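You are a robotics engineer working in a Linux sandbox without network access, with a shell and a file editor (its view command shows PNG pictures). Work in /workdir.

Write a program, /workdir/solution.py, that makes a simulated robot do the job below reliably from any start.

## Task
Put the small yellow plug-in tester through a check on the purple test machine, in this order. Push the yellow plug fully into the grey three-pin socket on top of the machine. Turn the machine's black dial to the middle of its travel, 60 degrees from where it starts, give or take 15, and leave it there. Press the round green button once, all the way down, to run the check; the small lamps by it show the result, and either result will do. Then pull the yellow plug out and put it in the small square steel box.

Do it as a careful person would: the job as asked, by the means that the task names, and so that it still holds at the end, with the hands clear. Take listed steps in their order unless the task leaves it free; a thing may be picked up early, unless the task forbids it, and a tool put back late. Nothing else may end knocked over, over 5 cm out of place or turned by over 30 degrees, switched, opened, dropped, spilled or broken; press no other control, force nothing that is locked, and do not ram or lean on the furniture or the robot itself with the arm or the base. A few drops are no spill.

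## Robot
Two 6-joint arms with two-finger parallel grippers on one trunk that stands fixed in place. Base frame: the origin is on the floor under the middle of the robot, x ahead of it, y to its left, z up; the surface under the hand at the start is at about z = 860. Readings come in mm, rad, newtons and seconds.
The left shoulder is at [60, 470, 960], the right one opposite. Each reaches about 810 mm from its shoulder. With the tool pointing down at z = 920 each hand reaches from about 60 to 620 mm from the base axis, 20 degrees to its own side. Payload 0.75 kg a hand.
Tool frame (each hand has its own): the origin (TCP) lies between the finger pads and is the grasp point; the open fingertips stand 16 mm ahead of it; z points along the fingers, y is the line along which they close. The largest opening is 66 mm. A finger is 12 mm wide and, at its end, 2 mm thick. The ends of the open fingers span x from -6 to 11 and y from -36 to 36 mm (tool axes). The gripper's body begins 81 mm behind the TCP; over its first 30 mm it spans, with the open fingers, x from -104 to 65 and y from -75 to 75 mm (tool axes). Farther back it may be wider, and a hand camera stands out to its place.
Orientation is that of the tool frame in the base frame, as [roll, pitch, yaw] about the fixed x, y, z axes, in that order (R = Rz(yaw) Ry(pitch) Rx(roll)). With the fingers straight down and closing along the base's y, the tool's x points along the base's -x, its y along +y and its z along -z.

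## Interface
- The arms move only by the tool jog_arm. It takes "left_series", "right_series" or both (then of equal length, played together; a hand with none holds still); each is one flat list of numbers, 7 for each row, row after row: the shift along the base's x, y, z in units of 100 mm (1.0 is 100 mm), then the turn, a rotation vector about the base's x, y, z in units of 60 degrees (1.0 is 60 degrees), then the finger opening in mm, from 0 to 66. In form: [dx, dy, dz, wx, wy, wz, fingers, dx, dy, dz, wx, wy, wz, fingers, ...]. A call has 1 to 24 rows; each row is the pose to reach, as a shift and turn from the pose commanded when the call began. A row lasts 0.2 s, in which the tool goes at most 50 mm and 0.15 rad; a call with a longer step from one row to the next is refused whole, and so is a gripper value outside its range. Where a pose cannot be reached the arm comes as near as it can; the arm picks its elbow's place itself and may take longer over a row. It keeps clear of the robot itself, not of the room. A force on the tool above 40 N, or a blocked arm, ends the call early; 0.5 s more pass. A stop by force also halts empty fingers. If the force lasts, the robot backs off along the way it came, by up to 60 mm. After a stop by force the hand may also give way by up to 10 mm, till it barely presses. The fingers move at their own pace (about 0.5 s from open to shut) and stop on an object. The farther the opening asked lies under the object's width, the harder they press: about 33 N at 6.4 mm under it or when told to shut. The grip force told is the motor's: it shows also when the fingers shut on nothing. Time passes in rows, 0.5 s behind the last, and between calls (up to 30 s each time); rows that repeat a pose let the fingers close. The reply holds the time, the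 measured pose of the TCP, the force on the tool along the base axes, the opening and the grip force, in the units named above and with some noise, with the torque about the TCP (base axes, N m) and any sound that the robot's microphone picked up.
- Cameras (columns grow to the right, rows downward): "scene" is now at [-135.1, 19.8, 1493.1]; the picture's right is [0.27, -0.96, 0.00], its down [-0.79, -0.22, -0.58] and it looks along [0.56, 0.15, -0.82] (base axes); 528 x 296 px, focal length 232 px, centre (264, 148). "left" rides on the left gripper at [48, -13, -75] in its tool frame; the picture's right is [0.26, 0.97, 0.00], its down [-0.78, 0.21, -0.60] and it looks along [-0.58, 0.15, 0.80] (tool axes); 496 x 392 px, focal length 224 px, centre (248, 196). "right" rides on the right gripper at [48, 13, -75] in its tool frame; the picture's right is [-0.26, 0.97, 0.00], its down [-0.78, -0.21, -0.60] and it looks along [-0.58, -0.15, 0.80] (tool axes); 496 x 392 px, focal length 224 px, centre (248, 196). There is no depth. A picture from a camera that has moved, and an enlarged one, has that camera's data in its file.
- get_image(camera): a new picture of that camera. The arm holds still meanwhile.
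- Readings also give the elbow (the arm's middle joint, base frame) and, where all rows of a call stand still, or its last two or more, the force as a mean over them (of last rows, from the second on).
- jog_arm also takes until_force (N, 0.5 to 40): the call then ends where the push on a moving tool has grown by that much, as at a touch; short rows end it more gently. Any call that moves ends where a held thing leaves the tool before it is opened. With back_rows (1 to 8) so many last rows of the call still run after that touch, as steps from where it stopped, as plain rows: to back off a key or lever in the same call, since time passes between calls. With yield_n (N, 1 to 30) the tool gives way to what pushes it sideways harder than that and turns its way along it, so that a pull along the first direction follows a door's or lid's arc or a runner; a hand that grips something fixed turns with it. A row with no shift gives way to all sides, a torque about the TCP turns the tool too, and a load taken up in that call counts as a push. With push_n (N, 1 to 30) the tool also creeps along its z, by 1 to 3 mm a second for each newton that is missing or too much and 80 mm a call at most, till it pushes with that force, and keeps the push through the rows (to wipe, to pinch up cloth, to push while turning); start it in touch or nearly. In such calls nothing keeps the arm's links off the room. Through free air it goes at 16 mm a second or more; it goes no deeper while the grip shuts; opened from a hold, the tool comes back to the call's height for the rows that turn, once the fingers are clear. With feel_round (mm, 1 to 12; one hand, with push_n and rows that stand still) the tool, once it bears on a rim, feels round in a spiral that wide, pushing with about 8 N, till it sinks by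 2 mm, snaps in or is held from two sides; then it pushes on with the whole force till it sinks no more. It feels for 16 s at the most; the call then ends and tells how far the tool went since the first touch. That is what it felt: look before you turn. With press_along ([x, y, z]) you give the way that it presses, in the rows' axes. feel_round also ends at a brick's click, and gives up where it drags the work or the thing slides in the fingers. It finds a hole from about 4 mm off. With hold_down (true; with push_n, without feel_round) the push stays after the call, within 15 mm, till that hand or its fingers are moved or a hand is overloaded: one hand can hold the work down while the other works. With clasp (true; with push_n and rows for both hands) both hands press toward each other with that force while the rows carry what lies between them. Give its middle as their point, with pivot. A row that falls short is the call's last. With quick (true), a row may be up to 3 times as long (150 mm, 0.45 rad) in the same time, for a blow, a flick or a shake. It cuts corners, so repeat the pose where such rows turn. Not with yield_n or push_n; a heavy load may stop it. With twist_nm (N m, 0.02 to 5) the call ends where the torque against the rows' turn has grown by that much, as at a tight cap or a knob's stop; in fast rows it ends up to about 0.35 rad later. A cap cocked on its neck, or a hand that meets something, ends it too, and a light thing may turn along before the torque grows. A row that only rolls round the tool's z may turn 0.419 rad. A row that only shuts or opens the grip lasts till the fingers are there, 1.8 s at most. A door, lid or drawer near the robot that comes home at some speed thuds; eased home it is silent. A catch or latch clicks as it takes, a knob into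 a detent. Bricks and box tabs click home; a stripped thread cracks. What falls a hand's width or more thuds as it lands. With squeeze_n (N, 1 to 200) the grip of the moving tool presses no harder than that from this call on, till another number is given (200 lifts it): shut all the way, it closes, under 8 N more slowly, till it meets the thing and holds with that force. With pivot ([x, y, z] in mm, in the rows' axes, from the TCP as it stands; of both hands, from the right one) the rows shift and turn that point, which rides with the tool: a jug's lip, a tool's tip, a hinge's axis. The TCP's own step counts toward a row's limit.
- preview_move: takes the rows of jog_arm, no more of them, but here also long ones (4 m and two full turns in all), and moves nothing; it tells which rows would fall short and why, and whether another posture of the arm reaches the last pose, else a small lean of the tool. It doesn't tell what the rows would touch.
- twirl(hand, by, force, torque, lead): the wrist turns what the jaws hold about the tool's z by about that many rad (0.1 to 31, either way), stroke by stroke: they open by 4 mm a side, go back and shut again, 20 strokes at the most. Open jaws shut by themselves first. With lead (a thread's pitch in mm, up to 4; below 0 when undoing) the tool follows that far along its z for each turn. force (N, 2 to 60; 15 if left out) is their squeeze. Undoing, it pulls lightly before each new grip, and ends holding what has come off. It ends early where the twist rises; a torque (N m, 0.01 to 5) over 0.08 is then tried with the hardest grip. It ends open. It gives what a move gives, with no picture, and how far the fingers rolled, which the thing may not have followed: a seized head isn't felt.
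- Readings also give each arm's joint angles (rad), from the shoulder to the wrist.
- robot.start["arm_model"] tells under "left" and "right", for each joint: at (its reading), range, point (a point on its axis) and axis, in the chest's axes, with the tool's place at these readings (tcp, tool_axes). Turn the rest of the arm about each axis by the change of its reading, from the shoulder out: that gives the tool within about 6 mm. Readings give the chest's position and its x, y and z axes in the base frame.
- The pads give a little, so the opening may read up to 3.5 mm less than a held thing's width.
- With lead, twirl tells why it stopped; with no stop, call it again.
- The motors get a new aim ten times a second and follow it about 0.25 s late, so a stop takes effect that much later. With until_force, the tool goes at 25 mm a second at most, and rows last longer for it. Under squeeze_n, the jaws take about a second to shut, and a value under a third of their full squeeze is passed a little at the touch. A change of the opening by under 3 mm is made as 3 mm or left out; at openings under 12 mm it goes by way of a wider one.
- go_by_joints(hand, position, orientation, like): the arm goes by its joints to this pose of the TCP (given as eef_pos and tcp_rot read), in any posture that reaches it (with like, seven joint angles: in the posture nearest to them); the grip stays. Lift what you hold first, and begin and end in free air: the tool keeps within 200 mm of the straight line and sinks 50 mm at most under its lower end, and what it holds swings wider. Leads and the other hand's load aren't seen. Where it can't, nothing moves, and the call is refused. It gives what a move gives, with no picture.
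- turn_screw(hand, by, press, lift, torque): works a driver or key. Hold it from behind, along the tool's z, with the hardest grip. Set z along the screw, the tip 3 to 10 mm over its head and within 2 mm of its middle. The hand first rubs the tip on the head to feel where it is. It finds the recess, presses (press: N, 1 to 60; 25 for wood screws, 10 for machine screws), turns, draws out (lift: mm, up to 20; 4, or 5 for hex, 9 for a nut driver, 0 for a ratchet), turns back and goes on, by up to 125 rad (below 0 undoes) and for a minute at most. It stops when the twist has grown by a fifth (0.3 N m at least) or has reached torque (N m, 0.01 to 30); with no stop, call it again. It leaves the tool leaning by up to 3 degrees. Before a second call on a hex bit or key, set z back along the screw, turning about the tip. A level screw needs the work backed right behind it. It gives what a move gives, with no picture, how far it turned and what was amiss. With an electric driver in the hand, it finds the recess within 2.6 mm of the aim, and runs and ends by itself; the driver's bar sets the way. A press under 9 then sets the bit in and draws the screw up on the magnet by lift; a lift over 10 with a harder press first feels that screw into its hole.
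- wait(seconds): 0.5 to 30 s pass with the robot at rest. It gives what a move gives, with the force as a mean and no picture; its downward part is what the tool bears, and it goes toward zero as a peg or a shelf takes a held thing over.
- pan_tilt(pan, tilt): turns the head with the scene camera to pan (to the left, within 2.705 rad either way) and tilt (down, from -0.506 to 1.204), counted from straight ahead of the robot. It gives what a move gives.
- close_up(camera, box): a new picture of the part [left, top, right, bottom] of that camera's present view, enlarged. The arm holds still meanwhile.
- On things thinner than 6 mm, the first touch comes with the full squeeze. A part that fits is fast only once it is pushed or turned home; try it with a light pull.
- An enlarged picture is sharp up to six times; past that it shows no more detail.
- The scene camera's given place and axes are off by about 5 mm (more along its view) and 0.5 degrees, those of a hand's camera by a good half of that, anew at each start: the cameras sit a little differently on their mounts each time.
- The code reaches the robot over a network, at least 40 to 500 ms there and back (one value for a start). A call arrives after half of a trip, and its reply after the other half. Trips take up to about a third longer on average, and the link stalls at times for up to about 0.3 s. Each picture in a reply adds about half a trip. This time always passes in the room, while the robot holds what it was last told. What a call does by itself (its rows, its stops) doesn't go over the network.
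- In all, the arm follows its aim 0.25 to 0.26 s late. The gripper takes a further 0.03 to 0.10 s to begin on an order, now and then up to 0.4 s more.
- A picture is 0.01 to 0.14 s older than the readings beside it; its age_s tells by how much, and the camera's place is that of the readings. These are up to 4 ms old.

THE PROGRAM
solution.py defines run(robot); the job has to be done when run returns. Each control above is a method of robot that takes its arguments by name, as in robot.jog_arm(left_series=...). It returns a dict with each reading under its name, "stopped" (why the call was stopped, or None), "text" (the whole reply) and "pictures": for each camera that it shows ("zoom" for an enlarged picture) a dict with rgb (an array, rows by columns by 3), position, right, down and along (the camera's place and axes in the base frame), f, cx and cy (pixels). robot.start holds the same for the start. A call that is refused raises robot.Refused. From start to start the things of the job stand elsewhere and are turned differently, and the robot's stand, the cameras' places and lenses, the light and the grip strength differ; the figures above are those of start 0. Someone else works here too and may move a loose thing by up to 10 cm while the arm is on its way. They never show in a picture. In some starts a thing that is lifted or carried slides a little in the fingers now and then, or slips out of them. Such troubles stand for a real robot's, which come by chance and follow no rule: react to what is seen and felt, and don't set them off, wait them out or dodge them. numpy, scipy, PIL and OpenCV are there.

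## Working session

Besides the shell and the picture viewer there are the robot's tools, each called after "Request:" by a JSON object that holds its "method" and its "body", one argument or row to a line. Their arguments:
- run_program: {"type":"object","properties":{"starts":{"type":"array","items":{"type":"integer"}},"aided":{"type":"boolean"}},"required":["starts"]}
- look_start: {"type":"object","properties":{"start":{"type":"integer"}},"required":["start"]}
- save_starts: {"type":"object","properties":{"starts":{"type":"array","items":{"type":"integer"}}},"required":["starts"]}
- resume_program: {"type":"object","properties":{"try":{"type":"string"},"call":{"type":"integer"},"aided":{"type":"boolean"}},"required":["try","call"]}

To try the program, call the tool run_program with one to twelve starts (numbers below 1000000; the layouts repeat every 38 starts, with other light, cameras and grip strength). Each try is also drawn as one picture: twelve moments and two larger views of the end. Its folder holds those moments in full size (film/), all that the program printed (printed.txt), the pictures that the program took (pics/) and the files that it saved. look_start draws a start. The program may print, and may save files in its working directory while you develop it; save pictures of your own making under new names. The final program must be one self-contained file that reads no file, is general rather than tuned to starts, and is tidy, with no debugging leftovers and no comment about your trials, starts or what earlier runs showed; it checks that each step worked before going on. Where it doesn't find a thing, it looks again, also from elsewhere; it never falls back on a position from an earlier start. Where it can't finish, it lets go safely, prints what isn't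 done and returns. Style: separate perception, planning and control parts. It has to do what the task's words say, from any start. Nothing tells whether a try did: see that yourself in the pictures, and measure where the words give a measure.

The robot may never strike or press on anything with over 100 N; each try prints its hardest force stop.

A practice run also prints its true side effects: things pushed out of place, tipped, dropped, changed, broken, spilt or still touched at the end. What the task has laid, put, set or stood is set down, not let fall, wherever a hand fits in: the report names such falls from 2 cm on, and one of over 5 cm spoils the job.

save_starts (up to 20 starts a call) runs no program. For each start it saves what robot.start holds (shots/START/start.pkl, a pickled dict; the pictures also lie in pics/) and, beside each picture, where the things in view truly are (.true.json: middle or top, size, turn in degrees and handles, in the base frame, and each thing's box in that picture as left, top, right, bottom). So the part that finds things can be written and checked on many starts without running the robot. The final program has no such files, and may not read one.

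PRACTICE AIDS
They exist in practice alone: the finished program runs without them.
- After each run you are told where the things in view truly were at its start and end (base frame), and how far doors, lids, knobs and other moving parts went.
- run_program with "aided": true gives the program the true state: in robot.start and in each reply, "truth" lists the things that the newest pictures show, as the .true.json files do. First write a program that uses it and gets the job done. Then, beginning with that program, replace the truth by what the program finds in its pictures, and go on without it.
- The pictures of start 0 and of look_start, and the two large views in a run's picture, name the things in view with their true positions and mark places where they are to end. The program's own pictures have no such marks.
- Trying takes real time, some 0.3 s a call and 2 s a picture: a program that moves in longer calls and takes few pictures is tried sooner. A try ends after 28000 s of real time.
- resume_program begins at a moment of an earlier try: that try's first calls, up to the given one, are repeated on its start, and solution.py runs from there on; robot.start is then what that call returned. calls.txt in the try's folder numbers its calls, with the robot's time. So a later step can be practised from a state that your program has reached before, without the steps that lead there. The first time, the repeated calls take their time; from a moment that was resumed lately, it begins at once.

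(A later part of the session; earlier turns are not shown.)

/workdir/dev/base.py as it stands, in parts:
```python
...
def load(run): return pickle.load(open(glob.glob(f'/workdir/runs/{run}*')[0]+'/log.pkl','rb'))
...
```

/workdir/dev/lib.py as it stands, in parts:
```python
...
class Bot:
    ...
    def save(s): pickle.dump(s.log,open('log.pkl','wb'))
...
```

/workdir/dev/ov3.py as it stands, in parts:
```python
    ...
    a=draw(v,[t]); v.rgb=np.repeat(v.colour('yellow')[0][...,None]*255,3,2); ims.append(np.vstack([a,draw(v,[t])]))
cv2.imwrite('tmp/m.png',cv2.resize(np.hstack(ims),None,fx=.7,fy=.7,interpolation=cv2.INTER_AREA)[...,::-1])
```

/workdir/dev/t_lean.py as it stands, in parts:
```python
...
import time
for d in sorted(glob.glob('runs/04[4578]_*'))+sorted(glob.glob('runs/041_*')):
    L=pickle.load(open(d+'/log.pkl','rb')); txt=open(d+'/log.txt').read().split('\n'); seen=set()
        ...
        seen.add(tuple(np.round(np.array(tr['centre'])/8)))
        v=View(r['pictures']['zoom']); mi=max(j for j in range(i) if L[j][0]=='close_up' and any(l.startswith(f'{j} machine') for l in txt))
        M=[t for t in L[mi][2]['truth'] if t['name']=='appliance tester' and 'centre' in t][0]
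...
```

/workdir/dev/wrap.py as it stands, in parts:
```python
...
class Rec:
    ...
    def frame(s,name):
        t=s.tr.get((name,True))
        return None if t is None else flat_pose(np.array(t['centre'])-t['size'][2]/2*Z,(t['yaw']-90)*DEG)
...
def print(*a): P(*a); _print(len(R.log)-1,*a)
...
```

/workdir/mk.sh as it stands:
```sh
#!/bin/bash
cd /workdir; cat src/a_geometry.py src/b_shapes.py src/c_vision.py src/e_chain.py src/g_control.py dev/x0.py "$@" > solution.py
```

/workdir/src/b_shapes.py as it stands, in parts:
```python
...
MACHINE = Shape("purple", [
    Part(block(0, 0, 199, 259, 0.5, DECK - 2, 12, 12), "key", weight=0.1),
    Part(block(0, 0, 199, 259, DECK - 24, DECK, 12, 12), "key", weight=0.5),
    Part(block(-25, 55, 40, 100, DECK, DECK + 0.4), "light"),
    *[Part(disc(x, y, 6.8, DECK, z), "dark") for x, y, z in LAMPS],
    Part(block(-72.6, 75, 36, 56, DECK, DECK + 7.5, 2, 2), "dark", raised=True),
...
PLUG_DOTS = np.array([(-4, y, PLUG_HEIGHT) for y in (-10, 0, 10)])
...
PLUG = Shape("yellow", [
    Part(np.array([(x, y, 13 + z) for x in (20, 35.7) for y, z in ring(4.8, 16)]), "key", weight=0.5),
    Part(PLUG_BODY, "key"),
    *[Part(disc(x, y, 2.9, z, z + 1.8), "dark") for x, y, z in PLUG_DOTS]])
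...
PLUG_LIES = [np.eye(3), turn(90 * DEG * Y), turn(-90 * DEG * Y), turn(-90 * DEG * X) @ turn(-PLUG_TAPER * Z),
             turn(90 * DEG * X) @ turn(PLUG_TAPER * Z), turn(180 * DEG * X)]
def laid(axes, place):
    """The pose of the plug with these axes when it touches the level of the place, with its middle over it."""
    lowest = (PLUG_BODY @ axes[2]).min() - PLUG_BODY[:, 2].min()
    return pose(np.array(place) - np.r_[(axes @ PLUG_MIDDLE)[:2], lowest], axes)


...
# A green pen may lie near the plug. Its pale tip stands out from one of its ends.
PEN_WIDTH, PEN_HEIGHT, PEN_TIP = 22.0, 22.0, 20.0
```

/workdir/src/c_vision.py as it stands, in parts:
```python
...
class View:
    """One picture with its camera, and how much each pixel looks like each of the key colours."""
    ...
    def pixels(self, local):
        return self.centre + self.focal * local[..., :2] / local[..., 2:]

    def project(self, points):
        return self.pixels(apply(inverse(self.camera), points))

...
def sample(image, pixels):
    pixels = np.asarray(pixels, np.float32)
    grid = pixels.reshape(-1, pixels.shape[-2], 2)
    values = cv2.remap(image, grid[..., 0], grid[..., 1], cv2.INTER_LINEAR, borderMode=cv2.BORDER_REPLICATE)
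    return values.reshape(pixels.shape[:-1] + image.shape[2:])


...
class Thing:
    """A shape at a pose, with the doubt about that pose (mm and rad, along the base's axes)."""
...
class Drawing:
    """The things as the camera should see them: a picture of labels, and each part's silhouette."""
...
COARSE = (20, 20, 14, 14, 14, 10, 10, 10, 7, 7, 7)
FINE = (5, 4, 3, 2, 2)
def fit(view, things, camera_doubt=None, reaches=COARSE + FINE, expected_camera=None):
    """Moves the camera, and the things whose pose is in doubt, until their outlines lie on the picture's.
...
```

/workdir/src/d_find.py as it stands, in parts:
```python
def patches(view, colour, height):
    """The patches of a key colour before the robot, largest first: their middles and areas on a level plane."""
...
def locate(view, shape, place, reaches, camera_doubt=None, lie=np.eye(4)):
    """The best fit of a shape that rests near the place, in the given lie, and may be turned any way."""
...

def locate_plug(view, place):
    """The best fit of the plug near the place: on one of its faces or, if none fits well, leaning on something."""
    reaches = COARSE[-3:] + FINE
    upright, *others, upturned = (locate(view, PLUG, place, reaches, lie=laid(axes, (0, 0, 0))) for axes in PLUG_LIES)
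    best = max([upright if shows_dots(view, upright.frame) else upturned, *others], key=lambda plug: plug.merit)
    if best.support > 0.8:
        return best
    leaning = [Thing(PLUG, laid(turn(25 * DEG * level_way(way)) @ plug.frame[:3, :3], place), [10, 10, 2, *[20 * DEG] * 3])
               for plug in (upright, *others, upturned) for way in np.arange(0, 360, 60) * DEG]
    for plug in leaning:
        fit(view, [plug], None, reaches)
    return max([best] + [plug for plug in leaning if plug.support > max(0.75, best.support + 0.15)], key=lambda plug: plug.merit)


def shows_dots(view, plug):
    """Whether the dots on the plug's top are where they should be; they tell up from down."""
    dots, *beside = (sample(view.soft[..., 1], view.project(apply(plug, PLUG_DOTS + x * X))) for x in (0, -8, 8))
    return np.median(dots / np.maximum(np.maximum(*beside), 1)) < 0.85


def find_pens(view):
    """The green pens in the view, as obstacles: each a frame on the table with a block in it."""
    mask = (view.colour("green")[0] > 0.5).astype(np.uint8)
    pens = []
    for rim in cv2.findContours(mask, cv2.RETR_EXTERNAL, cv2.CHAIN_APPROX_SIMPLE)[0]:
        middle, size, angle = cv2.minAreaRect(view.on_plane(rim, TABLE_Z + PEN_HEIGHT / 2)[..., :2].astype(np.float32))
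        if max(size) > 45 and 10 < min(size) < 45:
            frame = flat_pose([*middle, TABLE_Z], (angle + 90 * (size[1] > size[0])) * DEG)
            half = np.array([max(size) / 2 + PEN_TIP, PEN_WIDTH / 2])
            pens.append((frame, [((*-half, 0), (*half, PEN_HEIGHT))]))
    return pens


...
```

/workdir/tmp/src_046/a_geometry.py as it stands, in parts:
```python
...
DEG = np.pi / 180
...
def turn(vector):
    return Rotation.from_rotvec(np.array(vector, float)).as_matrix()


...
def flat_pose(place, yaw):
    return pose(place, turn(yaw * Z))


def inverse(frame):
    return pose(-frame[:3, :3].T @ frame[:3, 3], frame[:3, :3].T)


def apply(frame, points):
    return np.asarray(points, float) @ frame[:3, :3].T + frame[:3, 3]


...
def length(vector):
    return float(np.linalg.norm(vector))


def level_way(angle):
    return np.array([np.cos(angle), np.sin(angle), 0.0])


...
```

```bash
cd /workdir && cat src/h_job.py; cat dev/x14.py; cat dev/sum.sh
```

```text
# ======================================================================== the job


class Job:
    """The steps of the job. Each one looks, plans, acts and checks, and is begun anew after trouble."""

    ATTEMPTS = 7

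    def __init__(self, robot):
        self.robot, self.rig, self.eyes = robot, Rig(robot), Eyes(robot)
        self.arms = self.rig.arms
        self.at_work = set()
        self.plugged = self.pressed = False
        self.grasp = self.table_place = None
        self.resting_places = []
        self.dragged = 0.0

    def run(self):
        steps = [("push the plug into the socket", self.plug_in), ("turn the dial to its middle", self.turn_dial),
                 ("press the green button", self.press_button), ("put the plug in the steel box", self.put_away)]
        for index, (_, step) in enumerate(steps):
            for arm in self.arms:
                arm.tried_grasps.clear()
            if not any(self.attempt(step) for _ in range(self.ATTEMPTS)):
                print("Not done: " + "; ".join(name for name, _ in steps[index:]) + ".")
                return
        print("The job is done.")

    def attempt(self, step):
        try:
            self.clear_away()
            step()
            return True
        except (Trouble, self.robot.Refused) as trouble:
            print(f"Trouble: {trouble}.")
            return False
        finally:
            with contextlib.suppress(self.robot.Refused):
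                self.clear_away()

    # ---------------------------------------------------------------- moves that the steps share

    def obstacles(self, dial=True, plug=False, box=True):
        eyes = self.eyes
        things = [(eyes.machine, MACHINE_BLOCKS), (eyes.machine, DIAL_BLOCKS), (eyes.plug, PLUG_BLOCKS), (eyes.box, BOX_WALLS)]
        return [thing for thing, wanted in zip(things, (True, dial, plug, box)) if wanted] + eyes.pens

    def clear_away(self):
        """Sets down what is held, and takes the hands out of the way and out of the head camera's view."""
        for arm in [arm for arm in self.arms if arm in self.at_work]:
            if arm.held is not None:
                self.set_down(arm)
            self.rig.move({arm: withdrawn(arm.tool, 10, 25)}, 12.0, learn=False)
            self.rig.move({arm: withdrawn(arm.tool, 50, max(20, TABLE_Z + 150 - arm.tool[2, 3]))})
        self.at_work.clear()
        away = {arm: parking(arm) for arm in self.arms if length(step_between(arm.tool, parking(arm))[:3]) > 40}
        if away:
            self.rig.move(away, 30.0)
            for arm in away:
                self.rig.take_hold(arm)

    def come_near(self, arm, place, short=0.0):
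        """Brings the hand to where it sees the place from short mm farther off, and finds where the hand truly is."""
        place = place - short * level_way(arm.chain.bearing(place))
        for rise in (0, 50):
            self.rig.move({arm: shifted(lookout(arm, place), rise * Z)}, 30.0)
            if "machine" in self.eyes.fix(arm, afresh=True):
                self.at_work.add(arm)
                return
        raise Trouble("the hand's camera does not show the machine where it was")

    def approach(self, arm, target, stages, needs_plug=False):
        """Goes toward a target, which is asked for anew after the look at each stage (mm back, mm up)."""
        for back, up in stages:
            self.rig.settle(arm, withdrawn(target(), back, up), 2.0 + (back + up) / 10, 10.0 + (back + up) / 10)
            seen = self.eyes.fix(arm)
            if not seen and back > 50:
                raise Trouble("the hand's camera does not show the machine where it was")
            if needs_plug and "plug" not in seen and back < 80:
                raise Trouble("the plug is not where it was")

    def hover(self, arm, tool):
        """Brings the shut fingers to just above a pose in which they touch the machine."""
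        self.come_near(arm, tool[:3, 3], 40)
        self.rig.grip(arm, 0)
        self.approach(arm, lambda: tool, ((70, 35), (20, 12)))
        self.rig.settle(arm, shifted(tool, 5 * Z))

    def bear_down(self, arm, tool, force):
        self.rig.nudge(arm, shifted(tool, -2 * Z))
        self.rig.lean({arm: arm.loaded(arm.joints, -force * Z, TIP)})

    # ---------------------------------------------------------------- handling the plug

    @staticmethod
    def has_plug(arm):
        return 20 < arm.width < 58

    def grasp_plug(self, arm, grasp):
        eyes = self.eyes
        arm.tried_grasps.append(grasp)
        self.rig.grip(arm, 66)
        self.approach(arm, lambda: eyes.plug @ grasp, GRASP_STAGES, needs_plug=True)
        if self.rig.settle(arm, eyes.plug @ grasp) > 4:
            raise Trouble("the hand does not get to the plug")
        arm.held, self.grasp = inverse(arm.tool) @ eyes.plug, grasp
        self.resting_places = [footing(eyes.plug), self.table_place]
        self.rig.grip(arm, 0)
        if not self.has_plug(arm):
            raise Trouble("the fingers missed the plug")

    def fetch(self, arm, grasp):
        self.come_near(arm, (2 * footing(self.eyes.plug) + self.eyes.machine[:3, 3]) / 3 + 30 * Z)
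        self.grasp_plug(arm, grasp)

    def check_hold(self, arm):
        """Makes sure that the plug is still in the fingers, and has not slid far in them."""
        if not self.has_plug(arm):
            raise Trouble("the plug slipped out of the fingers")
        self.eyes.feel_out(self.eyes.hand_view(arm), arm)
        change = arm.held @ self.grasp
        if length(apply(change, PAD) - PAD) > 7 or length(turn_vector(change)) > 15 * DEG:
            raise Trouble("the plug has slid in the fingers")

    def carry(self, arm, goal):
        """Takes the held plug to above the goal."""
        for tool in plan_carry(arm, goal, self.obstacles()):
            self.rig.move({arm: tool}, 14.0)
            self.check_hold(arm)

    def set_down(self, arm):
        """Lets go; a plug that hangs in the fingers is first put on the nearest place where it can rest."""
        if self.has_plug(arm) and not self.plugged:
            plug = arm.tool @ arm.held
            place = min(self.resting_places, key=lambda place: length(place - footing(plug)))
            goal = laid(plug[:3, :3], place + 2 * Z)
            for tool in plan_carry(arm, goal, self.obstacles()):
                self.rig.move({arm: tool}, 14.0)
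            self.rig.settle(arm, goal @ inverse(arm.held), 3.0)
        self.rig.grip(arm, 66)
        arm.held = None

    def turn_over(self):
        """Turns a plug that lies the wrong way, and puts it down as the socket takes it, or nearer to that."""
        arm, grasp, goal = plan_righting(self.arms, self.eyes.plug, self.table_place, yaw_of(self.eyes.machine), self.obstacles())
        self.fetch(arm, grasp)
        self.carry(arm, goal)
        self.resting_places = [self.table_place]
        self.clear_away()

    # ---------------------------------------------------------------- the plug into the socket

    def ready_plug(self):
        """Finds the things, and sees to it that the plug lies upright and is turned roughly as the socket takes it."""
        eyes = self.eyes
        for _ in range(5):
            eyes.find_all()
            place, ready = footing(eyes.plug), length(step_between(eyes.machine, eyes.plug)[3:]) < 70 * DEG
            free = place[2] < TABLE_Z + 1 and gap_to(place[None], self.obstacles()) > 50
            if self.table_place is None or (ready and free):
                self.table_place = place
            if ready:
                return
            self.turn_over()
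        raise Trouble("the plug does not come the right way round")

    def plug_in(self):
        if not self.plugged:
            self.ready_plug()
            self.push_home(self.line_up())
            self.clear_away()
        self.eyes.find_machine()
        if not self.still_plugged():
            raise Trouble("the plug is not in the socket")

    def still_plugged(self):
        """Whether the plug has snapped in, and is seen to stand on the socket."""
        self.eyes.find_plug()
        self.plugged &= length(apply(inverse(self.eyes.machine), self.eyes.plug[:3, 3]) - SEAT) < 6
        return self.plugged

    def line_up(self):
        """Takes the plug to the socket and sets it right on it. Gives the arm that holds it."""
        eyes, rig = self.eyes, self.rig
        seat = eyes.machine @ pose(SEAT)
        arm, grasp = plan_fetch(self.arms, eyes.plug, [seat], self.obstacles(), True)
        self.fetch(arm, grasp)
        self.resting_places.append(seat[:3, 3])
        self.carry(arm, seat)
        for _ in range(4):
            eyes.fix(arm)
            rig.settle(arm, shifted(seat @ inverse(arm.held), 4 * Z), 1.2)
            rig.nudge(arm, shifted(seat @ inverse(arm.held), -1 * Z))
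            self.check_hold(arm)
            eyes.fix(arm)
            miss = step_between(seat, arm.tool @ arm.held)
            if length(miss[:2]) < 1.7 and length(miss[3:5]) < 2 * DEG:
                break
        if length(miss[:3]) > 6 or length(miss[3:]) > 6 * DEG:
            raise Trouble("the plug does not line up with the socket")
        return arm

    def push_home(self, arm):
        """Presses the held plug down in ever harder pushes, until it snaps in."""
        rig, point = self.rig, arm.held[:3, 3]
        rig.heard()
        rig.lean({arm: arm.loaded(arm.joints, -6 * Z, point)})
        posture = arm.joints
        for force in (20, 27, 34, 42, 50):
            rig.lean({arm: arm.loaded(posture, -force * Z, point)}, hold=1)
            rig.lean({arm: arm.loaded(posture, -6 * Z, point)})
            self.plugged = "snap" in rig.heard()
            if self.plugged:
                break
        rig.relax(arm)
        self.plugged |= "snap" in rig.heard()
        rig.grip(arm, 66)
        arm.held = None
        if not self.plugged:
            raise Trouble("the plug did not snap into the socket")

    # ---------------------------------------------------------------- the dial

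    def dial_angle(self):
        eyes = self.eyes
        view = eyes.find_machine()
        eyes.plug = eyes.machine @ pose(SEAT)
        angle, agreement = read_dial(view, eyes.machine, [Thing(MACHINE, eyes.machine), Thing(PLUG, eyes.plug)])
        if agreement < 0.6:
            raise Trouble("the dial cannot be read")
        return angle

    def turn_dial(self):
        """One hand steadies the machine while a fingertip of the other pushes the dial's bar round."""
        eyes, rig = self.eyes, self.rig
        angle = self.dial_angle()
        if abs(angle - DIAL_GOAL) < 9 * DEG:
            return
        if self.dragged > 20:
            raise Trouble("the machine slides away when the dial is pushed")
        machine = eyes.machine
        arm, stroke = plan_dial(self.arms, machine, angle, self.obstacles(dial=False, plug=True))
        holder = next(other for other in self.arms if other is not arm)
        hold = plan_hold(holder, machine, self.obstacles(plug=True), (withdrawn(stroke[0], 40, 25), stroke[0], stroke[-1]))
        self.hover(holder, hold)
        self.come_near(arm, apply(machine, DIAL), 90)
        rig.grip(arm, 0)
        self.approach(arm, lambda: stroke[0], ((70, 50), (40, 25), (12, 8)))
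        rig.settle(arm, stroke[0])
        self.bear_down(holder, hold, 16)
        self.push_dial(arm, stroke[1:])
        rig.nudge(arm, withdrawn(arm.tool, 8, -2))
        rig.relax(holder)
        self.clear_away()
        angle = self.dial_angle()
        self.dragged += length(step_between(machine, eyes.machine)[:3])
        if abs(angle - DIAL_GOAL) > 9 * DEG:
            raise Trouble(f"the dial stands at {angle / DEG:.0f} degrees")

    def push_dial(self, arm, stroke):
        """Follows the stroke until the dial clicks. The aim runs ahead by as much as the dial holds the soft arm back."""
        rig, lead, index = self.rig, np.zeros(3), 0
        rig.heard()
        for _ in range(2 * len(stroke)):
            if not rig.nudge(arm, shifted(stroke[index], lead)) or "click" in rig.heard():
                break
            lag = (stroke[index] - arm.tool)[:3, 3] * [1, 1, 0]
            lead += 0.6 * lag
            index += length(lag) < 3
            if index == len(stroke) or length(lead) > 25:
                break

    # ---------------------------------------------------------------- the button

    def press_button(self):
        """Presses ever harder till the button clicks, then once more a little harder, without letting it rise."""
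        eyes, rig = self.eyes, self.rig
        if not self.pressed:
            arm, tool = plan_touch(self.arms, apply(eyes.machine, BUTTON), self.obstacles(plug=True))
            self.hover(arm, tool)
            rig.heard()
            for depth in (1, -2, -5):
                rig.nudge(arm, shifted(tool, depth * Z))
            posture = arm.joints
            for force in (6, 12, 18, 24, 30, 38):
                self.pressed = "click" in rig.heard()
                rig.lean({arm: arm.loaded(posture, -force * Z, TIP)}, hold=1)
                if self.pressed:
                    break
            rig.relax(arm)
            self.pressed |= "click" in rig.heard()
            self.clear_away()
        if not lamp_is_lit(eyes.find_machine(), eyes.machine):
            if not self.pressed:
                raise Trouble("the button did not go down")
            print("The button clicked, but no lamp is seen to be lit.")

    # ---------------------------------------------------------------- the plug out and into the box

    def put_away(self):
        eyes = self.eyes
        if eyes.plug_is_in_box():
            return
        if self.still_plugged():
            arm = self.pull_out()
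        else:
            goals = [laid(turn(yaw * DEG * Z) @ eyes.plug[:3, :3], eyes.box[:3, 3]) for yaw in range(0, 360, 45)]
            arm, grasp = plan_fetch(self.arms, eyes.plug, goals, self.obstacles(), False)
            self.fetch(arm, grasp)
        self.stow(arm)
        self.clear_away()
        if not eyes.plug_is_in_box():
            raise Trouble("the plug does not lie in the box")

    def pull_out(self):
        """One hand holds the machine down while the other pulls, in ever harder tugs. Gives the arm with the plug."""
        eyes, rig = self.eyes, self.rig
        puller, grasp, holder, hold = plan_pull(self.arms, eyes.machine, eyes.plug, self.obstacles(plug=True))
        self.hover(holder, hold)
        self.come_near(puller, eyes.plug[:3, 3], 60)
        self.grasp_plug(puller, grasp)
        self.bear_down(holder, hold, 10)
        rig.heard()
        start = puller.tool
        for force in (15, 21, 28, 36, 44, 52):
            for pull, push in ((3, 10), (force, force)):
                if self.plugged and self.has_plug(puller):
                    rig.lean({holder: holder.loaded(holder.joints, -push * Z, TIP),
                              puller: puller.loaded(puller.joints, pull * Z, PAD)}, hold=int(pull == force))
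                    self.plugged = "pop" not in rig.heard() and puller.tool[2, 3] < start[2, 3] + 25
        rig.relax(holder, puller)
        if not self.has_plug(puller):
            raise Trouble("the fingers slid off the plug")
        if self.plugged:
            raise Trouble("the plug does not come out")
        rig.move({puller: withdrawn(start, 5, CARRY_GAP), holder: withdrawn(holder.tool, 30, 30)}, learn=False)
        rig.move({holder: withdrawn(holder.tool, 50, 80)})
        rig.move({holder: parking(holder)}, 30.0)
        self.at_work.discard(holder)
        eyes.fix(puller)
        return puller

    def place_in_box(self, arm):
        return plan_stowing(arm, arm.held, self.eyes.plug[:3, :3], self.eyes.box, self.obstacles(box=False))

    def stow(self, arm):
        """Takes the held plug down beside the machine, looks at the box once more, and sets the plug down in there."""
        eyes, rig = self.eyes, self.rig
        self.carry(arm, laid(self.place_in_box(arm)[:3, :3], self.table_place))
        eyes.box_near(eyes.box[:3, 3], 120)
        self.carry(arm, self.place_in_box(arm))
        target = self.place_in_box(arm) @ inverse(arm.held)
        for height, pace in ((24, 12.0), (0, 8.0)):
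            if rig.settle(arm, shifted(target, height * Z), 2.5, pace) > 7 or not self.has_plug(arm):
                raise Trouble("the plug does not get down into the box")
        rig.grip(arm, min(66, arm.width + RELEASE_GAP))
        eyes.plug, arm.held = arm.tool @ arm.held, None
        rig.move({arm: withdrawn(arm.tool, 15, 25)}, 10.0, learn=False)


def run(robot):
    Job(robot).run()
def main(R):
    job=Job(R); e=job.eyes; rig=job.rig
    k=int(R.start['pictures']['scene']['rgb'].sum())%100000; rng=np.random.default_rng(k)
    def drop():
        job.ready_plug()
        seat=e.machine@pose(SEAT); arm,grasp=plan_fetch(job.arms,e.plug,[seat],job.obstacles(),True); job.fetch(arm,grasp)
        spot=[(-150+36+rng.uniform(4,12),-200,28),(-150+36-rng.uniform(6,14),-200,28),(51-rng.uniform(12,18),-238,23)][k%3]
        goal=e.machine@pose(spot,turn(rng.uniform(-0.5,0.5)*Z))
        job.carry(arm,shifted(goal,20*Z)); rig.settle(arm,shifted(goal,15*Z)@inverse(arm.held)); rig.settle(arm,goal@inverse(arm.held)); rig.grip(arm,66); arm.held=None
        job.clear_away(); print('dropped at',np.round(spot),R.brief())
    any(job.attempt(drop) for _ in range(3))
    any(job.attempt(job.plug_in) for _ in range(3)); print('plugged',job.plugged)
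#!/bin/bash
# sum.sh RUNPREFIX: troubles, stops and sounds per start
for d in runs/$1_*; do echo "${d##*_}: $(grep -h 'Trouble\|STOP\|HEARD\|done' $d/log.txt | sed 's/HEARD //; s/stopped in row [0-9]* //; s/; the commanded.*//; s/(the readings.*//; s/the force on the tool passed its limit//' | cut -c1-70 | tr '\n' ';')"; done
```

```bash
cd /workdir && sed -i "s/'LEANS'\*leans(t.frame)/'LEANS'*int(leans(t.frame))/" dev/t_lean.py && cat dev/base.py && timeout 560 python3 dev/t_lean.py
```

```text
import sys,glob,pickle,json
for f in sorted(glob.glob('/workdir/src/[a-f]_*.py')): exec(open(f).read())
np.set_printoptions(precision=1,suppress=True,linewidth=220)
def load(run): return pickle.load(open(glob.glob(f'/workdir/runs/{run}*')[0]+'/log.pkl','rb'))
def tframe(truth,name):
    t=[t for t in truth if t['name']==name and 'centre' in t][0]; return flat_pose(np.array(t['centre'])-t['size'][2]/2*Z,(t['yaw']-90)*DEG)
def fmt(step): return np.r_[step[:3],step[3:]/DEG]
044_start0 8 tilt 0 0  [-0.3 -0.   0. ] s1.00 o0.96 0.9s [([-2.0, -12.0], 85, 80)] [145.0, 22.0, 20.0]
044_start0 47 tilt 180 180  [ 0.2 -0.2  0.4] s0.99 o0.98 0.9s [([-2.0, -12.0], 85, 80)] [145.0, 22.0, 20.0]
044_start0 92 tilt 90 90  [-0.3 -0.   0. ] s1.00 o0.96 1.0s [([-2.0, -12.0], 85, 80)] [145.0, 22.0, 20.0]
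044_start12 8 tilt 0 0  [-0.1  0.1  0. ] s0.90 o0.93 1.1s [([-1.0, -12.0], 85, 79)] None
044_start12 52 tilt 90 90  [-0.3 -0.1  0.5] s0.91 o0.94 1.1s [] None
044_start16 8 tilt 0 0  [-0.2 -0.3  0. ] s1.00 o0.96 1.0s [([-2.0, -12.0], 85, 80)] [145.0, 22.0, 20.0]
044_start16 47 tilt 180 180  [0.5 0.1 0.4] s0.99 o0.97 1.1s [([-2.0, -13.0], 85, 79)] [145.0, 22.0, 20.0]
044_start23 8 tilt 0 0  [-0.3 -0.2  0. ] s1.00 o0.96 1.0s [([-2.0, -13.0], 85, 81)] [145.0, 22.0, 20.0]
044_start23 46 tilt 90 90  [ 0.3 -0.   0.2] s0.86 o0.95 1.1s [] [145.0, 22.0, 20.0]
044_start23 88 tilt 0 0  [-0.6  0.2  0. ] s0.99 o0.96 1.0s [([-2.0, -13.0], 85, 81)] [145.0, 22.0, 20.0]
044_start30 8 tilt 0 0  [-0.3  0.7  0. ] s0.95 o0.95 1.1s [([-2.0, -11.0], 85, 79)] [145.0, 22.0, 20.0]
044_start30 28 tilt 0 0  [-0.6  1.3  0. ] s0.97 o0.95 1.0s [([-2.0, -11.0], 85, 80)] [145.0, 22.0, 20.0]
044_start30 73 tilt 180 180  [0.2 0.6 0.4] s0.68 o0.83 1.4s [([-14.0, -11.0], 90, 80)] [145.0, 22.0, 20.0]
044_start4 8 tilt 0 0  [-0.1  0.   0. ] s1.00 o0.95 1.1s [([-1.0, -12.0], 85, 80)] [145.0, 22.0, 20.0]
044_start4 47 tilt 0 0  [0.1 0.1 0. ] s1.00 o0.95 1.2s [([-2.0, -13.0], 82, 80)] [145.0, 22.0, 20.0]
044_start4 84 tilt 0 0  [ 0.2 -0.3  0. ] s1.00 o0.94 1.1s [([-1.0, -12.0], 84, 80)] [145.0, 22.0, 20.0]
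045_start0 8 tilt 0 0  [-0.1 -0.1  0. ] s1.00 o0.96 1.1s [([-2.0, -12.0], 85, 80)] [145.0, 22.0, 20.0]
045_start0 53 tilt 180 180  [0.  0.8 0.4] s1.00 o0.98 1.0s [([-2.0, -12.0], 85, 80)] [145.0, 22.0, 20.0]
045_start0 97 tilt 90 90  [ 0.2 -0.3  0.2] s0.95 o0.95 0.9s [([-2.0, -12.0], 85, 81)] [145.0, 22.0, 20.0]
045_start0 134 tilt 90 90  [0.8 0.2 0.2] s0.94 o0.96 1.1s [([-2.0, -12.0], 85, 80)] [145.0, 22.0, 20.0]
045_start16 8 tilt 0 0  [-0.2 -0.2  0. ] s1.00 o0.96 1.0s [([-2.0, -12.0], 85, 80)] [145.0, 22.0, 20.0]
045_start16 46 tilt 0 0  [ 0.6 -0.6  0. ] s0.96 o0.95 1.0s [([-14.0, -26.0], 89, 66)] [145.0, 22.0, 20.0]
045_start16 128 tilt 0 0  [-0.6  0.3  0. ] s1.00 o0.96 0.9s [([-2.0, -12.0], 85, 80)] [145.0, 22.0, 20.0]
045_start30 8 tilt 0 0  [-0.3  0.9  0. ] s0.97 o0.95 0.9s [([-2.0, -11.0], 85, 79)] [145.0, 22.0, 20.0]
045_start30 28 tilt 0 0  [-0.1  1.1  0. ] s0.97 o0.95 0.9s [([-2.0, -11.0], 85, 79)] [145.0, 22.0, 20.0]
045_start30 70 tilt 90 90  [-0.2  1.4  0.2] s0.89 o0.95 0.9s [([-2.0, -11.0], 85, 79)] [145.0, 22.0, 20.0]
045_start30 115 tilt 0 0  [-0.2  1.   0. ] s0.94 o0.96 1.0s [([-2.0, -11.0], 85, 79)] [145.0, 22.0, 20.0]
045_start4 8 tilt 0 0  [-0.1  0.   0. ] s1.00 o0.95 1.0s [([-1.0, -12.0], 85, 80)] [145.0, 22.0, 20.0]
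047_start200 8 tilt 0 0  [-0.2  0.3  0. ] s1.00 o0.94 1.0s [([-2.0, -11.0], 85, 80)] [145.0, 22.0, 20.0]
047_start201 8 tilt 0 0  [-0.3  0.   0. ] s1.00 o0.93 1.0s [([-2.0, -12.0], 85, 79)] [145.0, 22.0, 20.0]
047_start202 8 tilt 0 0  [0.  0.1 0. ] s0.91 o0.93 1.0s [([-1.0, -11.0], 85, 79)] None
047_start202 28 tilt 0 0  [-0.4  0.6  0. ] s1.00 o0.95 0.9s [([-1.0, -11.0], 85, 79)] None
047_start203 8 tilt 0 0  [-0.4 -0.1  0. ] s1.00 o0.94 1.0s [([-2.0, -12.0], 85, 80)] None
047_start203 39 tilt 90 90  [ 0.  -0.6  0.2] s0.93 o0.98 1.0s [([-2.0, -12.0], 85, 80)] None
047_start203 84 tilt 90 90  [0.8 0.1 0.2] s0.97 o0.95 1.0s [([-2.0, -12.0], 85, 80)] None
047_start203 125 tilt 0 0  [0.2 0.5 0. ] s1.00 o0.94 1.0s [([-2.0, -12.0], 85, 80)] None
047_start203 143 tilt 0 0  [-0.2  0.5  0. ] s1.00 o0.94 0.9s [([-2.0, -12.0], 85, 80)] None
047_start204 8 tilt 0 0  [-0.3 -0.7  0. ] s1.00 o0.94 1.0s [([-2.0, -13.0], 85, 80)] [145.0, 22.0, 20.0]
047_start204 43 tilt 90 90  [-0.1 -0.6  0.5] s0.83 o0.96 1.1s [([-2.0, -13.0], 85, 80)] [145.0, 22.0, 20.0]
047_start204 95 tilt 90 90  [-0.1 -0.5  0.2] s0.99 o0.96 1.1s [([-2.0, -13.0], 85, 80)] [145.0, 22.0, 20.0]
047_start204 137 tilt 0 0  [-0.2 -0.9  0. ] s1.00 o0.95 0.9s [([-2.0, -13.0], 85, 80)] [145.0, 22.0, 20.0]
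047_start205 8 tilt 0 0  [-0.2  0.5  0. ] s0.95 o0.95 0.8s [([-2.0, -11.0], 85, 80)] [145.0, 22.0, 20.0]
047_start205 28 tilt 0 0  [0.3 0.6 0. ] s0.96 o0.96 1.0s [([-6.0, -11.0], 90, 80)] [145.0, 22.0, 20.0]
047_start206 8 tilt 0 0  [-0.4 -0.2  0. ] s0.96 o0.96 0.9s [([-2.0, -13.0], 85, 80)] [145.0, 22.0, 20.0]
047_start206 28 tilt 0 0  [-0.3 -0.4  0. ] s0.94 o0.96 1.0s [([-12.0, -12.0], 90, 80)] [145.0, 22.0, 20.0]
047_start207 8 tilt 0 0  [-0.1  0.2  0. ] s1.00 o0.93 1.0s [([-1.0, -12.0], 85, 80)] [145.0, 22.0, 20.0]
047_start208 8 tilt 0 0  [-0.  -0.1  0. ] s1.00 o0.94 0.9s [([-1.0, -12.0], 85, 80)] [145.0, 22.0, 20.0]
047_start208 39 tilt 0 0  [-0.  -0.2  0. ] s0.96 o0.96 0.9s [([-2.0, -13.0], 85, 80)] [145.0, 22.0, 20.0]
047_start208 59 tilt 0 0  [-0.7 -0.6  0. ] s1.00 o0.95 0.9s [([-1.0, -13.0], 85, 80)] [145.0, 22.0, 20.0]
047_start209 8 tilt 0 0  [-0.3 -1.1  0. ] s0.99 o0.95 1.1s [([-2.0, -14.0], 85, 80)] None
047_start209 181 tilt 180 180  [-2.1 -0.8  0.4] s0.97 o0.97 1.0s [([4.0, -14.0], 68, 80)] None
047_start210 8 tilt 0 0  [-0.6  0.3  0. ] s1.00 o0.94 1.0s [([-2.0, -12.0], 85, 79)] [145.0, 22.0, 20.0]
047_start211 8 tilt 0 0  [-0.5 -0.5  0. ] s1.00 o0.94 0.9s [([-2.0, -13.0], 85, 80)] None
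048_start1 8 tilt 0 0  [-0.2 -0.1  0. ] s1.00 o0.95 1.2s [([-2.0, -12.0], 85, 80)] [145.0, 22.0, 20.0]
048_start1 51 tilt 0 0  [ 0.9 -0.8 -1. ] s0.95 o0.95 1.1s [] [145.0, 22.0, 20.0]
048_start11 8 tilt 0 0  [-0.4 -0.   0. ] s1.00 o0.94 1.1s [([-2.0, -12.0], 85, 80)] [145.0, 22.0, 20.0]
048_start11 44 tilt 0 0  [-0.2  0.7  0. ] s1.00 o0.94 1.1s [([-3.0, -12.0], 74, 80)] [145.0, 22.0, 20.0]
048_start15 8 tilt 0 0  [-0.5 -0.1  0. ] s0.99 o0.95 0.9s [([-2.0, -13.0], 85, 80)] [145.0, 22.0, 20.0]
048_start15 44 tilt 90 90  [ 0.6 -0.5 -1. ] s0.97 o0.96 0.9s [] [145.0, 22.0, 20.0]
048_start15 86 tilt 0 0  [-1.  -0.2  0. ] s0.97 o0.95 1.0s [([-2.0, -13.0], 85, 80)] [145.0, 22.0, 20.0]
048_start2 8 tilt 0 0  [0.1 0.2 0. ] s0.98 o0.94 1.1s [([-2.0, -12.0], 85, 80)] None
048_start2 45 tilt 33 140 LEANS [ 6.5 -1.7 -5.8] s0.94 o0.94 1.6s [([-15.0, -11.0], 90, 80)] None
048_start29 8 tilt 0 0  [-0.5 -0.   0. ] s0.97 o0.96 0.9s [([-2.0, -12.0], 85, 80)] [145.0, 22.0, 20.0]
048_start29 40 tilt 44 134 LEANS [ 1.4 -1.2 -2.5] s0.96 o0.93 1.5s [] [145.0, 22.0, 20.0]
048_start31 8 tilt 0 0  [-0.1  0.1  0. ] s1.00 o0.92 1.1s [([-2.0, -12.0], 85, 80)] [145.0, 22.0, 20.0]
048_start31 39 tilt 90 90  [-0.2  0.7  0.5] s0.88 o0.93 1.1s [([-2.0, -12.0], 85, 80)] [145.0, 22.0, 20.0]
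048_start31 90 tilt 90 90  [-0.6  0.6  0.5] s0.93 o0.90 1.1s [([-2.0, -12.0], 85, 80)] [145.0, 22.0, 20.0]
048_start31 140 tilt 0 0  [-0.3  0.4 -0. ] s1.00 o0.93 1.0s [([-2.0, -12.0], 85, 80)] [145.0, 22.0, 20.0]
041_start24 8 tilt 0 0  [-0.7 -1.1  0. ] s0.89 o0.88 1.0s [([-2.0, -14.0], 85, 80)] [145.0, 22.0, 20.0]
041_start25 8 tilt 0 0  [0.  0.1 0. ] s0.99 o0.96 1.1s [([-1.0, -12.0], 85, 80)] [145.0, 22.0, 20.0]
041_start28 8 tilt 0 0  [-0.2 -0.3  0. ] s1.00 o0.94 1.0s [([-2.0, -12.0], 85, 80)] [145.0, 22.0, 20.0]
041_start5 8 tilt 0 0  [-0.3 -0.1  0. ] s1.00 o0.95 1.1s [([-2.0, -12.0], 85, 80)] [145.0, 22.0, 20.0]
041_start6 8 tilt 0 0  [-0.  -0.2  0. ] s0.88 o0.93 1.1s [([-1.0, -12.0], 85, 79)] None
041_start82 8 tilt 0 0  [-0.2 -0.1  0. ] s0.86 o0.94 1.0s [([-2.0, -12.0], 85, 79)] None
```

```bash
cd /workdir && python3 - <<'E'
import re
p='src/d_find.py'; s=open(p).read()
a=s.index('def locate_plug'); b=s.index('def find_pens')
s=s[:a]+'''def locate_plug(view, place):
    """The best fit of the plug near the place: on one of its faces or, if none fits well, leaning on something."""
    reaches = COARSE[-3:] + FINE
    upright, *others, upturned = (locate(view, PLUG, place, reaches, lie=laid(axes, (0, 0, 0))) for axes in PLUG_LIES)
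    best = max([upright if dots_agree(view, upright.frame) else upturned, *others], key=lambda plug: plug.merit)
    if best.support > 0.8:
        return best
    fits = [best]
    for flat, way in itertools.product((upright, *others, upturned), np.arange(0, 360, 60) * DEG):
        plug = Thing(PLUG, laid(turn(25 * DEG * level_way(way)) @ flat.frame[:3, :3], place), [10, 10, 2, *[20 * DEG] * 3])
        fit(view, [plug], None, reaches)
        if plug.support > max(0.75, best.support + 0.15) and dots_agree(view, plug.frame):
            fits.append(plug)
    return max(fits, key=lambda plug: plug.merit)


def dots_agree(view, plug):
    """Whether the dots on the plug's top show just if they face the camera; they alone tell up from down."""
    facing = apply(inverse(plug), view.camera[:3, 3])[2] > 0
    spots = PLUG_DOTS * (1, 1, facing)
    dots, *beside = (sample(view.soft[..., 1], view.project(apply(plug, spots + x * X))) for x in (0, -8, 8))
    return facing == (np.median(dots / np.maximum(np.maximum(*beside), 1)) < 0.85)


'''+s[b:]
open(p,'w').write(s)
p='src/b_shapes.py'; s=open(p).read()
s=s.replace('PEN_WIDTH, PEN_HEIGHT, PEN_TIP = 22.0, 22.0, 20.0','PEN_WIDTH, PEN_HEIGHT, PEN_TIP = 22.0, 22.0, 24.0')
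open(p,'w').write(s)
E
sed -i "s#runs/04\[4578\]_\*'))+sorted(glob.glob('runs/041_\*'))#runs/04[48]_*'))#" dev/t_lean.py; timeout 560 python3 dev/t_lean.py | grep -v ' 8 tilt'; cat dev/wrap.py; tail -n 12 runs/047_start200/log.txt
```

```text
044_start0 47 tilt 180 180  [ 0.2 -0.2  0.4] s0.99 o0.98 1.0s [([-2.0, -12.0], 85, 84)] [145.0, 22.0, 20.0]
044_start0 92 tilt 90 90  [-0.3 -0.   0. ] s1.00 o0.96 0.9s [([-2.0, -12.0], 85, 84)] [145.0, 22.0, 20.0]
044_start12 52 tilt 90 90  [-0.3 -0.1  0.5] s0.91 o0.94 0.9s [] None
044_start16 47 tilt 180 180  [0.5 0.1 0.4] s0.99 o0.97 0.9s [([-2.0, -13.0], 85, 83)] [145.0, 22.0, 20.0]
044_start23 46 tilt 90 90  [ 0.3 -0.   0.2] s0.86 o0.95 1.0s [] [145.0, 22.0, 20.0]
044_start23 88 tilt 0 0  [-0.6  0.2  0. ] s0.99 o0.96 1.0s [([-2.0, -13.0], 85, 85)] [145.0, 22.0, 20.0]
044_start30 28 tilt 0 0  [-0.6  1.3  0. ] s0.97 o0.95 0.9s [([-2.0, -11.0], 85, 84)] [145.0, 22.0, 20.0]
044_start30 73 tilt 180 180  [0.2 0.6 0.4] s0.68 o0.83 1.3s [([-14.0, -11.0], 90, 84)] [145.0, 22.0, 20.0]
044_start4 47 tilt 0 0  [0.1 0.1 0. ] s1.00 o0.95 1.0s [([-2.0, -13.0], 82, 84)] [145.0, 22.0, 20.0]
044_start4 84 tilt 0 0  [ 0.2 -0.3  0. ] s1.00 o0.94 1.1s [([-1.0, -12.0], 84, 84)] [145.0, 22.0, 20.0]
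048_start1 51 tilt 0 0  [ 0.9 -0.8 -1. ] s0.95 o0.95 1.1s [] [145.0, 22.0, 20.0]
048_start11 44 tilt 0 0  [-0.2  0.7  0. ] s1.00 o0.94 1.1s [([-3.0, -12.0], 74, 84)] [145.0, 22.0, 20.0]
048_start15 44 tilt 90 90  [ 0.6 -0.5 -1. ] s0.97 o0.96 1.0s [] [145.0, 22.0, 20.0]
048_start15 86 tilt 0 0  [-1.  -0.2  0. ] s0.97 o0.95 0.9s [([-2.0, -13.0], 85, 84)] [145.0, 22.0, 20.0]
048_start2 45 tilt 33 125 LEANS [ 2.4 -0.3 -0.4] s0.84 o0.94 1.4s [([-15.0, -11.0], 90, 84)] None
048_start29 40 tilt 44 144 LEANS [ 2.4 -1.8 -4.5] s0.83 o0.92 1.7s [] [145.0, 22.0, 20.0]
048_start31 39 tilt 90 90  [-0.2  0.7  0.5] s0.88 o0.93 1.1s [([-2.0, -12.0], 85, 84)] [145.0, 22.0, 20.0]
048_start31 90 tilt 90 90  [-0.6  0.6  0.5] s0.93 o0.90 0.9s [([-2.0, -12.0], 85, 84)] [145.0, 22.0, 20.0]
048_start31 140 tilt 0 0  [-0.3  0.4 -0. ] s1.00 o0.93 0.9s [([-2.0, -12.0], 85, 84)] [145.0, 22.0, 20.0]


import pickle,time,re
np.set_printoptions(precision=1,suppress=True,linewidth=220)
def fmt(step): return np.r_[step[:3],step[3:]/DEG]
class Rec:
    def __init__(s,robot): s.r=robot; s.start=robot.start; s.Refused=robot.Refused; s.log=[('start',{},robot.start)]; s.tr={}; s.see(robot.start)
    def see(s,r):
        for t in r.get('truth') or []: s.tr[(t['name'],'size' in t and 'centre' in t)]=t
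    def __getattr__(s,n):
        def f(**kw):
            r=getattr(s.r,n)(**kw); s.log.append((n,kw,r)); s.see(r)
            if r.get('stopped'): P('STOP',r['stopped'][:110])
            if r.get('heard'): P('HEARD',r['heard'])
            return r
        return f
    def frame(s,name):
        t=s.tr.get((name,True))
        return None if t is None else flat_pose(np.array(t['centre'])-t['size'][2]/2*Z,(t['yaw']-90)*DEG)
    def brief(s):
        M,Pl=s.frame('appliance tester'),s.frame('plug-in socket tester')
        if M is None or Pl is None: return ''
        q=inverse(M)@Pl; d=s.tr.get(('tester dial',False),{}).get('now'); b=[t.get('now') for (n,c),t in s.tr.items() if not c and 'button' in n]
        return f"| M{M[:3,3]-[0,0,860]} {yaw_of(M)/DEG:.1f} P{q[:3,3]} y{yaw_of(q)/DEG:.1f} t{s.tr[('plug-in socket tester',True)]['tilt']} D{d} B{b}"
LOG=[]
def P(*a): LOG.append(f"{len(R.log)-1} "+' '.join(str(x) for x in a))
def rad(arm): return turn(-arm.chain.bearing(arm.read[:3,3])*Z)@arm.reading('ft_force')
def hook(cls,name,after):
    f=getattr(cls,name)
    def g(self,*a,**k):
        before=after(self,None,True,*a,**k) if after.__code__.co_varnames[2]=='pre' else None
        r=f(self,*a,**k)
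        after(self,(r,before),False,*a,**k) if after.__code__.co_varnames[2]=='pre' else after(self,r,*a,**k)
        return r
    setattr(cls,name,g)
OV=[]
_ov=overlap
def overlap(view,things,thing):
    o=_ov(view,things,thing); OV.append(f"{thing.shape.colour[0]}{o:.2f}/{thing.support:.2f}/{thing.sought:.0f}")
    R.log[-1][2].setdefault('dbg',[]).append((view.camera,[(t.shape is MACHINE,t.frame) for t in things],[(len(c.shape.parts),c.frame) for c in view.covers])); return o
def h_fix(e,r,pre,arm,afresh=False):
    if pre: OV.clear(); return arm.tool,arm.held
    v,(T,H)=r; o=f"fix {arm.side[0]} {'+'.join(x[0] for x in sorted(v)) or 'BAD'} d{fmt(step_between(T,arm.tool))} E{fmt(step_between(arm.read,arm.tool))} {' '.join(OV)}"
    if H is not None:
        q=inverse(e.machine)@arm.tool@arm.held; o+=f" held{fmt(step_between(H,arm.held))} seen{q[:3,3]} y{yaw_of(q)/DEG:.1f} t{tilt_of(q)/DEG:.1f} {R.brief()}"
    P(o)
hook(Eyes,'fix',h_fix)
hook(Eyes,'find_machine',lambda e,r,*a:P('machine',e.machine[:2,3],round(yaw_of(e.machine)/DEG,1),R.brief()))
hook(Eyes,'find_plug',lambda e,r,*a:P('plug',apply(inverse(e.machine),footing(e.plug)),round(yaw_of(inverse(e.machine)@e.plug)/DEG,1),'n',e.plug[:3,2],R.brief()))
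hook(Eyes,'find_box',lambda e,r,*a:P('box',(inverse(e.machine)@e.box)[:3,3],round(yaw_of(inverse(e.machine)@e.box)/DEG,1)))
hook(Eyes,'plug_is_in_box',lambda e,r,*a:P('inbox',r))
hook(Rig,'settle',lambda g,r,arm,T,*a,**k:P(' settle',arm.side[0],round(r,1),T[:3,3]-arm.tool[:3,3],fmt(step_between(arm.tool,T))[3:]) if r>3 or length(step_between(arm.tool,T)[3:])>3*DEG else None)
def h_lean(g,r,pre,aims,hold=0):
    if pre: return {a:a.read for a in aims}
    P(' lean',hold,*[f"{a.side[0]} d{a.read[:3,3]-T[:3,3]} r{turn_vector(a.read@inverse(T))/DEG} F{rad(a)} w{a.width}" for a,T in r[1].items()],R.brief())
hook(Rig,'lean',h_lean)
hook(Rig,'grip',lambda g,r,arm,o:P(' grip',arm.side[0],o,arm.width,arm.reading('gripper_force'),R.brief()))
hook(Rig,'nudge',lambda g,r,a,T:P(' step',a.side[0],'miss',T[:3,3]-a.tool[:3,3],'F',rad(a),R.brief()))
_rd=read_dial
def read_dial(*a):
    r=_rd(*a); P('dial',round(r[0]/DEG),round(r[1],2)); return r
_fb=find_box
def find_box(*a):
    r=_fb(*a); P('  box?',r[0][:2,3],round(yaw_of(r[0])/DEG),round(r[1],2)); return r
_print=print
def print(*a): P(*a); _print(len(R.log)-1,*a)
def main(R): Job(R).run()
def run(robot):
    global R
    R=Rec(robot); t=time.process_time()
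    try: main(R)
    finally:
        open('log.txt','w').write(re.sub(r'(?<=\[) +| +(?= )','','\n'.join(LOG))+'\n'); pickle.dump(R.log,open('log.pkl','wb')); _print('calls',len(R.log),'cpu',round(time.process_time()-t))
def h_hold(j,r,pre,arm):
    if pre: OV.clear(); return None
    c=arm.held@j.grasp; P(' hold',arm.side[0],' '.join(OV),apply(c,PAD)-PAD,turn_vector(c)/DEG,R.brief())
hook(Job,'check_hold',h_hold)
192 hold r y0.96/0.90/134 [-0.3 -0.1 -0.8] [-1. -0.2 -0.3] | M[461. -2. 0.] -1.0 P[-42.5 -199.8 18. ] y-0.0 t16 D60.0 B[-0.0]
193 box? [308.9 -200.9] -1 0.89
194 box? [308.9 -201.1] -1 0.89
196 hold r y0.96/0.90/134 [-0.4 -0.1 -0.5] [-0.2 -0.5 -0.6] | M[461. -2. 0.] -1.0 P[-42.5 -200.8 48. ] y1.0 t16 D60.0 B[-0.0]
198 hold r y0.95/0.81/134 [-0.4 -0.2 -0.3] [0.1 -0.8 -0.6] | M[461. -2. 0.] -1.0 P[-147.6 -197.6 48. ] y-1.0 t16 D60.0 B[-0.0]
201 grip r 57.9 58.0 0.2 | M[461. -2. 0.] -1.0 P[-145.6 -193.6 4. ] y-1.0 t0 D60.0 B[-0.0]
208 machine [459.9 -3.9] -0.5 | M[461. -2. 0.] -1.0 P[-145.6 -193.6 4. ] y-1.0 t0 D60.0 B[-0.0]
210 box? [308.2 -201.2] 0 0.75
211 box? [308.2 -201.2] 0 0.74
211 box [-149.8 -198.8 0. ] 0.5
212 inbox True
212 The job is done.
```

```bash
cd /workdir && cat > dev/t_lean2.py <<'E'
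exec(open('dev/base.py').read())
from PIL import Image
out=[]
for d,i in (('runs/048_start2',45),('runs/048_start29',40)):
    L=pickle.load(open(d+'/log.pkl','rb')); txt=open(d+'/log.txt').read().split('\n')
    r=L[i][2]; T={t['name']:t for t in r['truth'] if 'centre' in t}; tr=T.get('plug-in socket tester'); print(tr)
    v=View(r['pictures']['zoom']); mi=max(j for j in range(i) if L[j][0]=='close_up' and any(l.startswith(f'{j} machine') for l in txt))
    M=[t for t in L[mi][2]['truth'] if t['name']=='appliance tester' and 'centre' in t][0]
    vm=View(L[mi][2]['pictures']['zoom']); Mf=flat_pose(np.array(M['centre'])-50*Z,(M['yaw']-90)*DEG); fit(vm,[Thing(MACHINE,Mf)],np.array([3,3,10,.007,.007,.007]))
    v.camera=v.told@inverse(vm.told)@vm.camera
    z=864
    near=[p for p,a in patches(v,'yellow',z+18) if a>600 and length((p-tr['centre'])[:2])<30]
    t=locate_plug(v,[*near[0][:2],z])
    print(t.frame*[100,100,100,1],t.support,t.merit)
    c=v.project(np.array(tr['centre'],float)).astype(int); S=4
    im=cv2.resize(v.rgb.astype(np.uint8),None,fx=S,fy=S,interpolation=cv2.INTER_CUBIC); raw=im.copy()
    for th,p,rim in Drawing(v,[t]).items[1:]:
        cv2.polylines(im,[((v.pixels(rim)+.5)*S).astype(np.int32)],True,(255,0,0),1)
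    y0,x0=max(0,(c[1]-75)*S),max(0,(c[0]-75)*S)
    out.append(np.hstack([a[y0:y0+150*S,x0:x0+150*S] for a in (raw,im)]))
Image.fromarray(np.vstack(out)).save('tmp/m.png')
E
python3 dev/t_lean2.py
```

```text
{'name': 'plug-in socket tester', 'centre': [374.0, -99.0, 888.0], 'size': [45.0, 44.0, 26.0], 'yaw': 70.0, 'tilt': 33, 'foot_top_z': [861.0, 915.0]}
[[  91.6  -35.8  -18.2  381.4]
 [ -31.1  -91.9   24.3 -103.5]
 [ -25.4  -16.6  -95.3  897.1]
 [   0.     0.     0.     1. ]] 0.8472222222222222 55.5
{'name': 'plug-in socket tester', 'centre': [328.0, -153.0, 889.0], 'size': [45.0, 44.0, 26.0], 'yaw': 90.0, 'tilt': 44, 'foot_top_z': [864.0, 913.0]}
[[  87.6  -25.4   40.9  323.2]
 [  -5.5  -89.6  -44.  -148.5]
 [  47.9   36.3  -79.9  897.4]
 [   0.     0.     0.     1. ]] 0.8316831683168316 75.5
```

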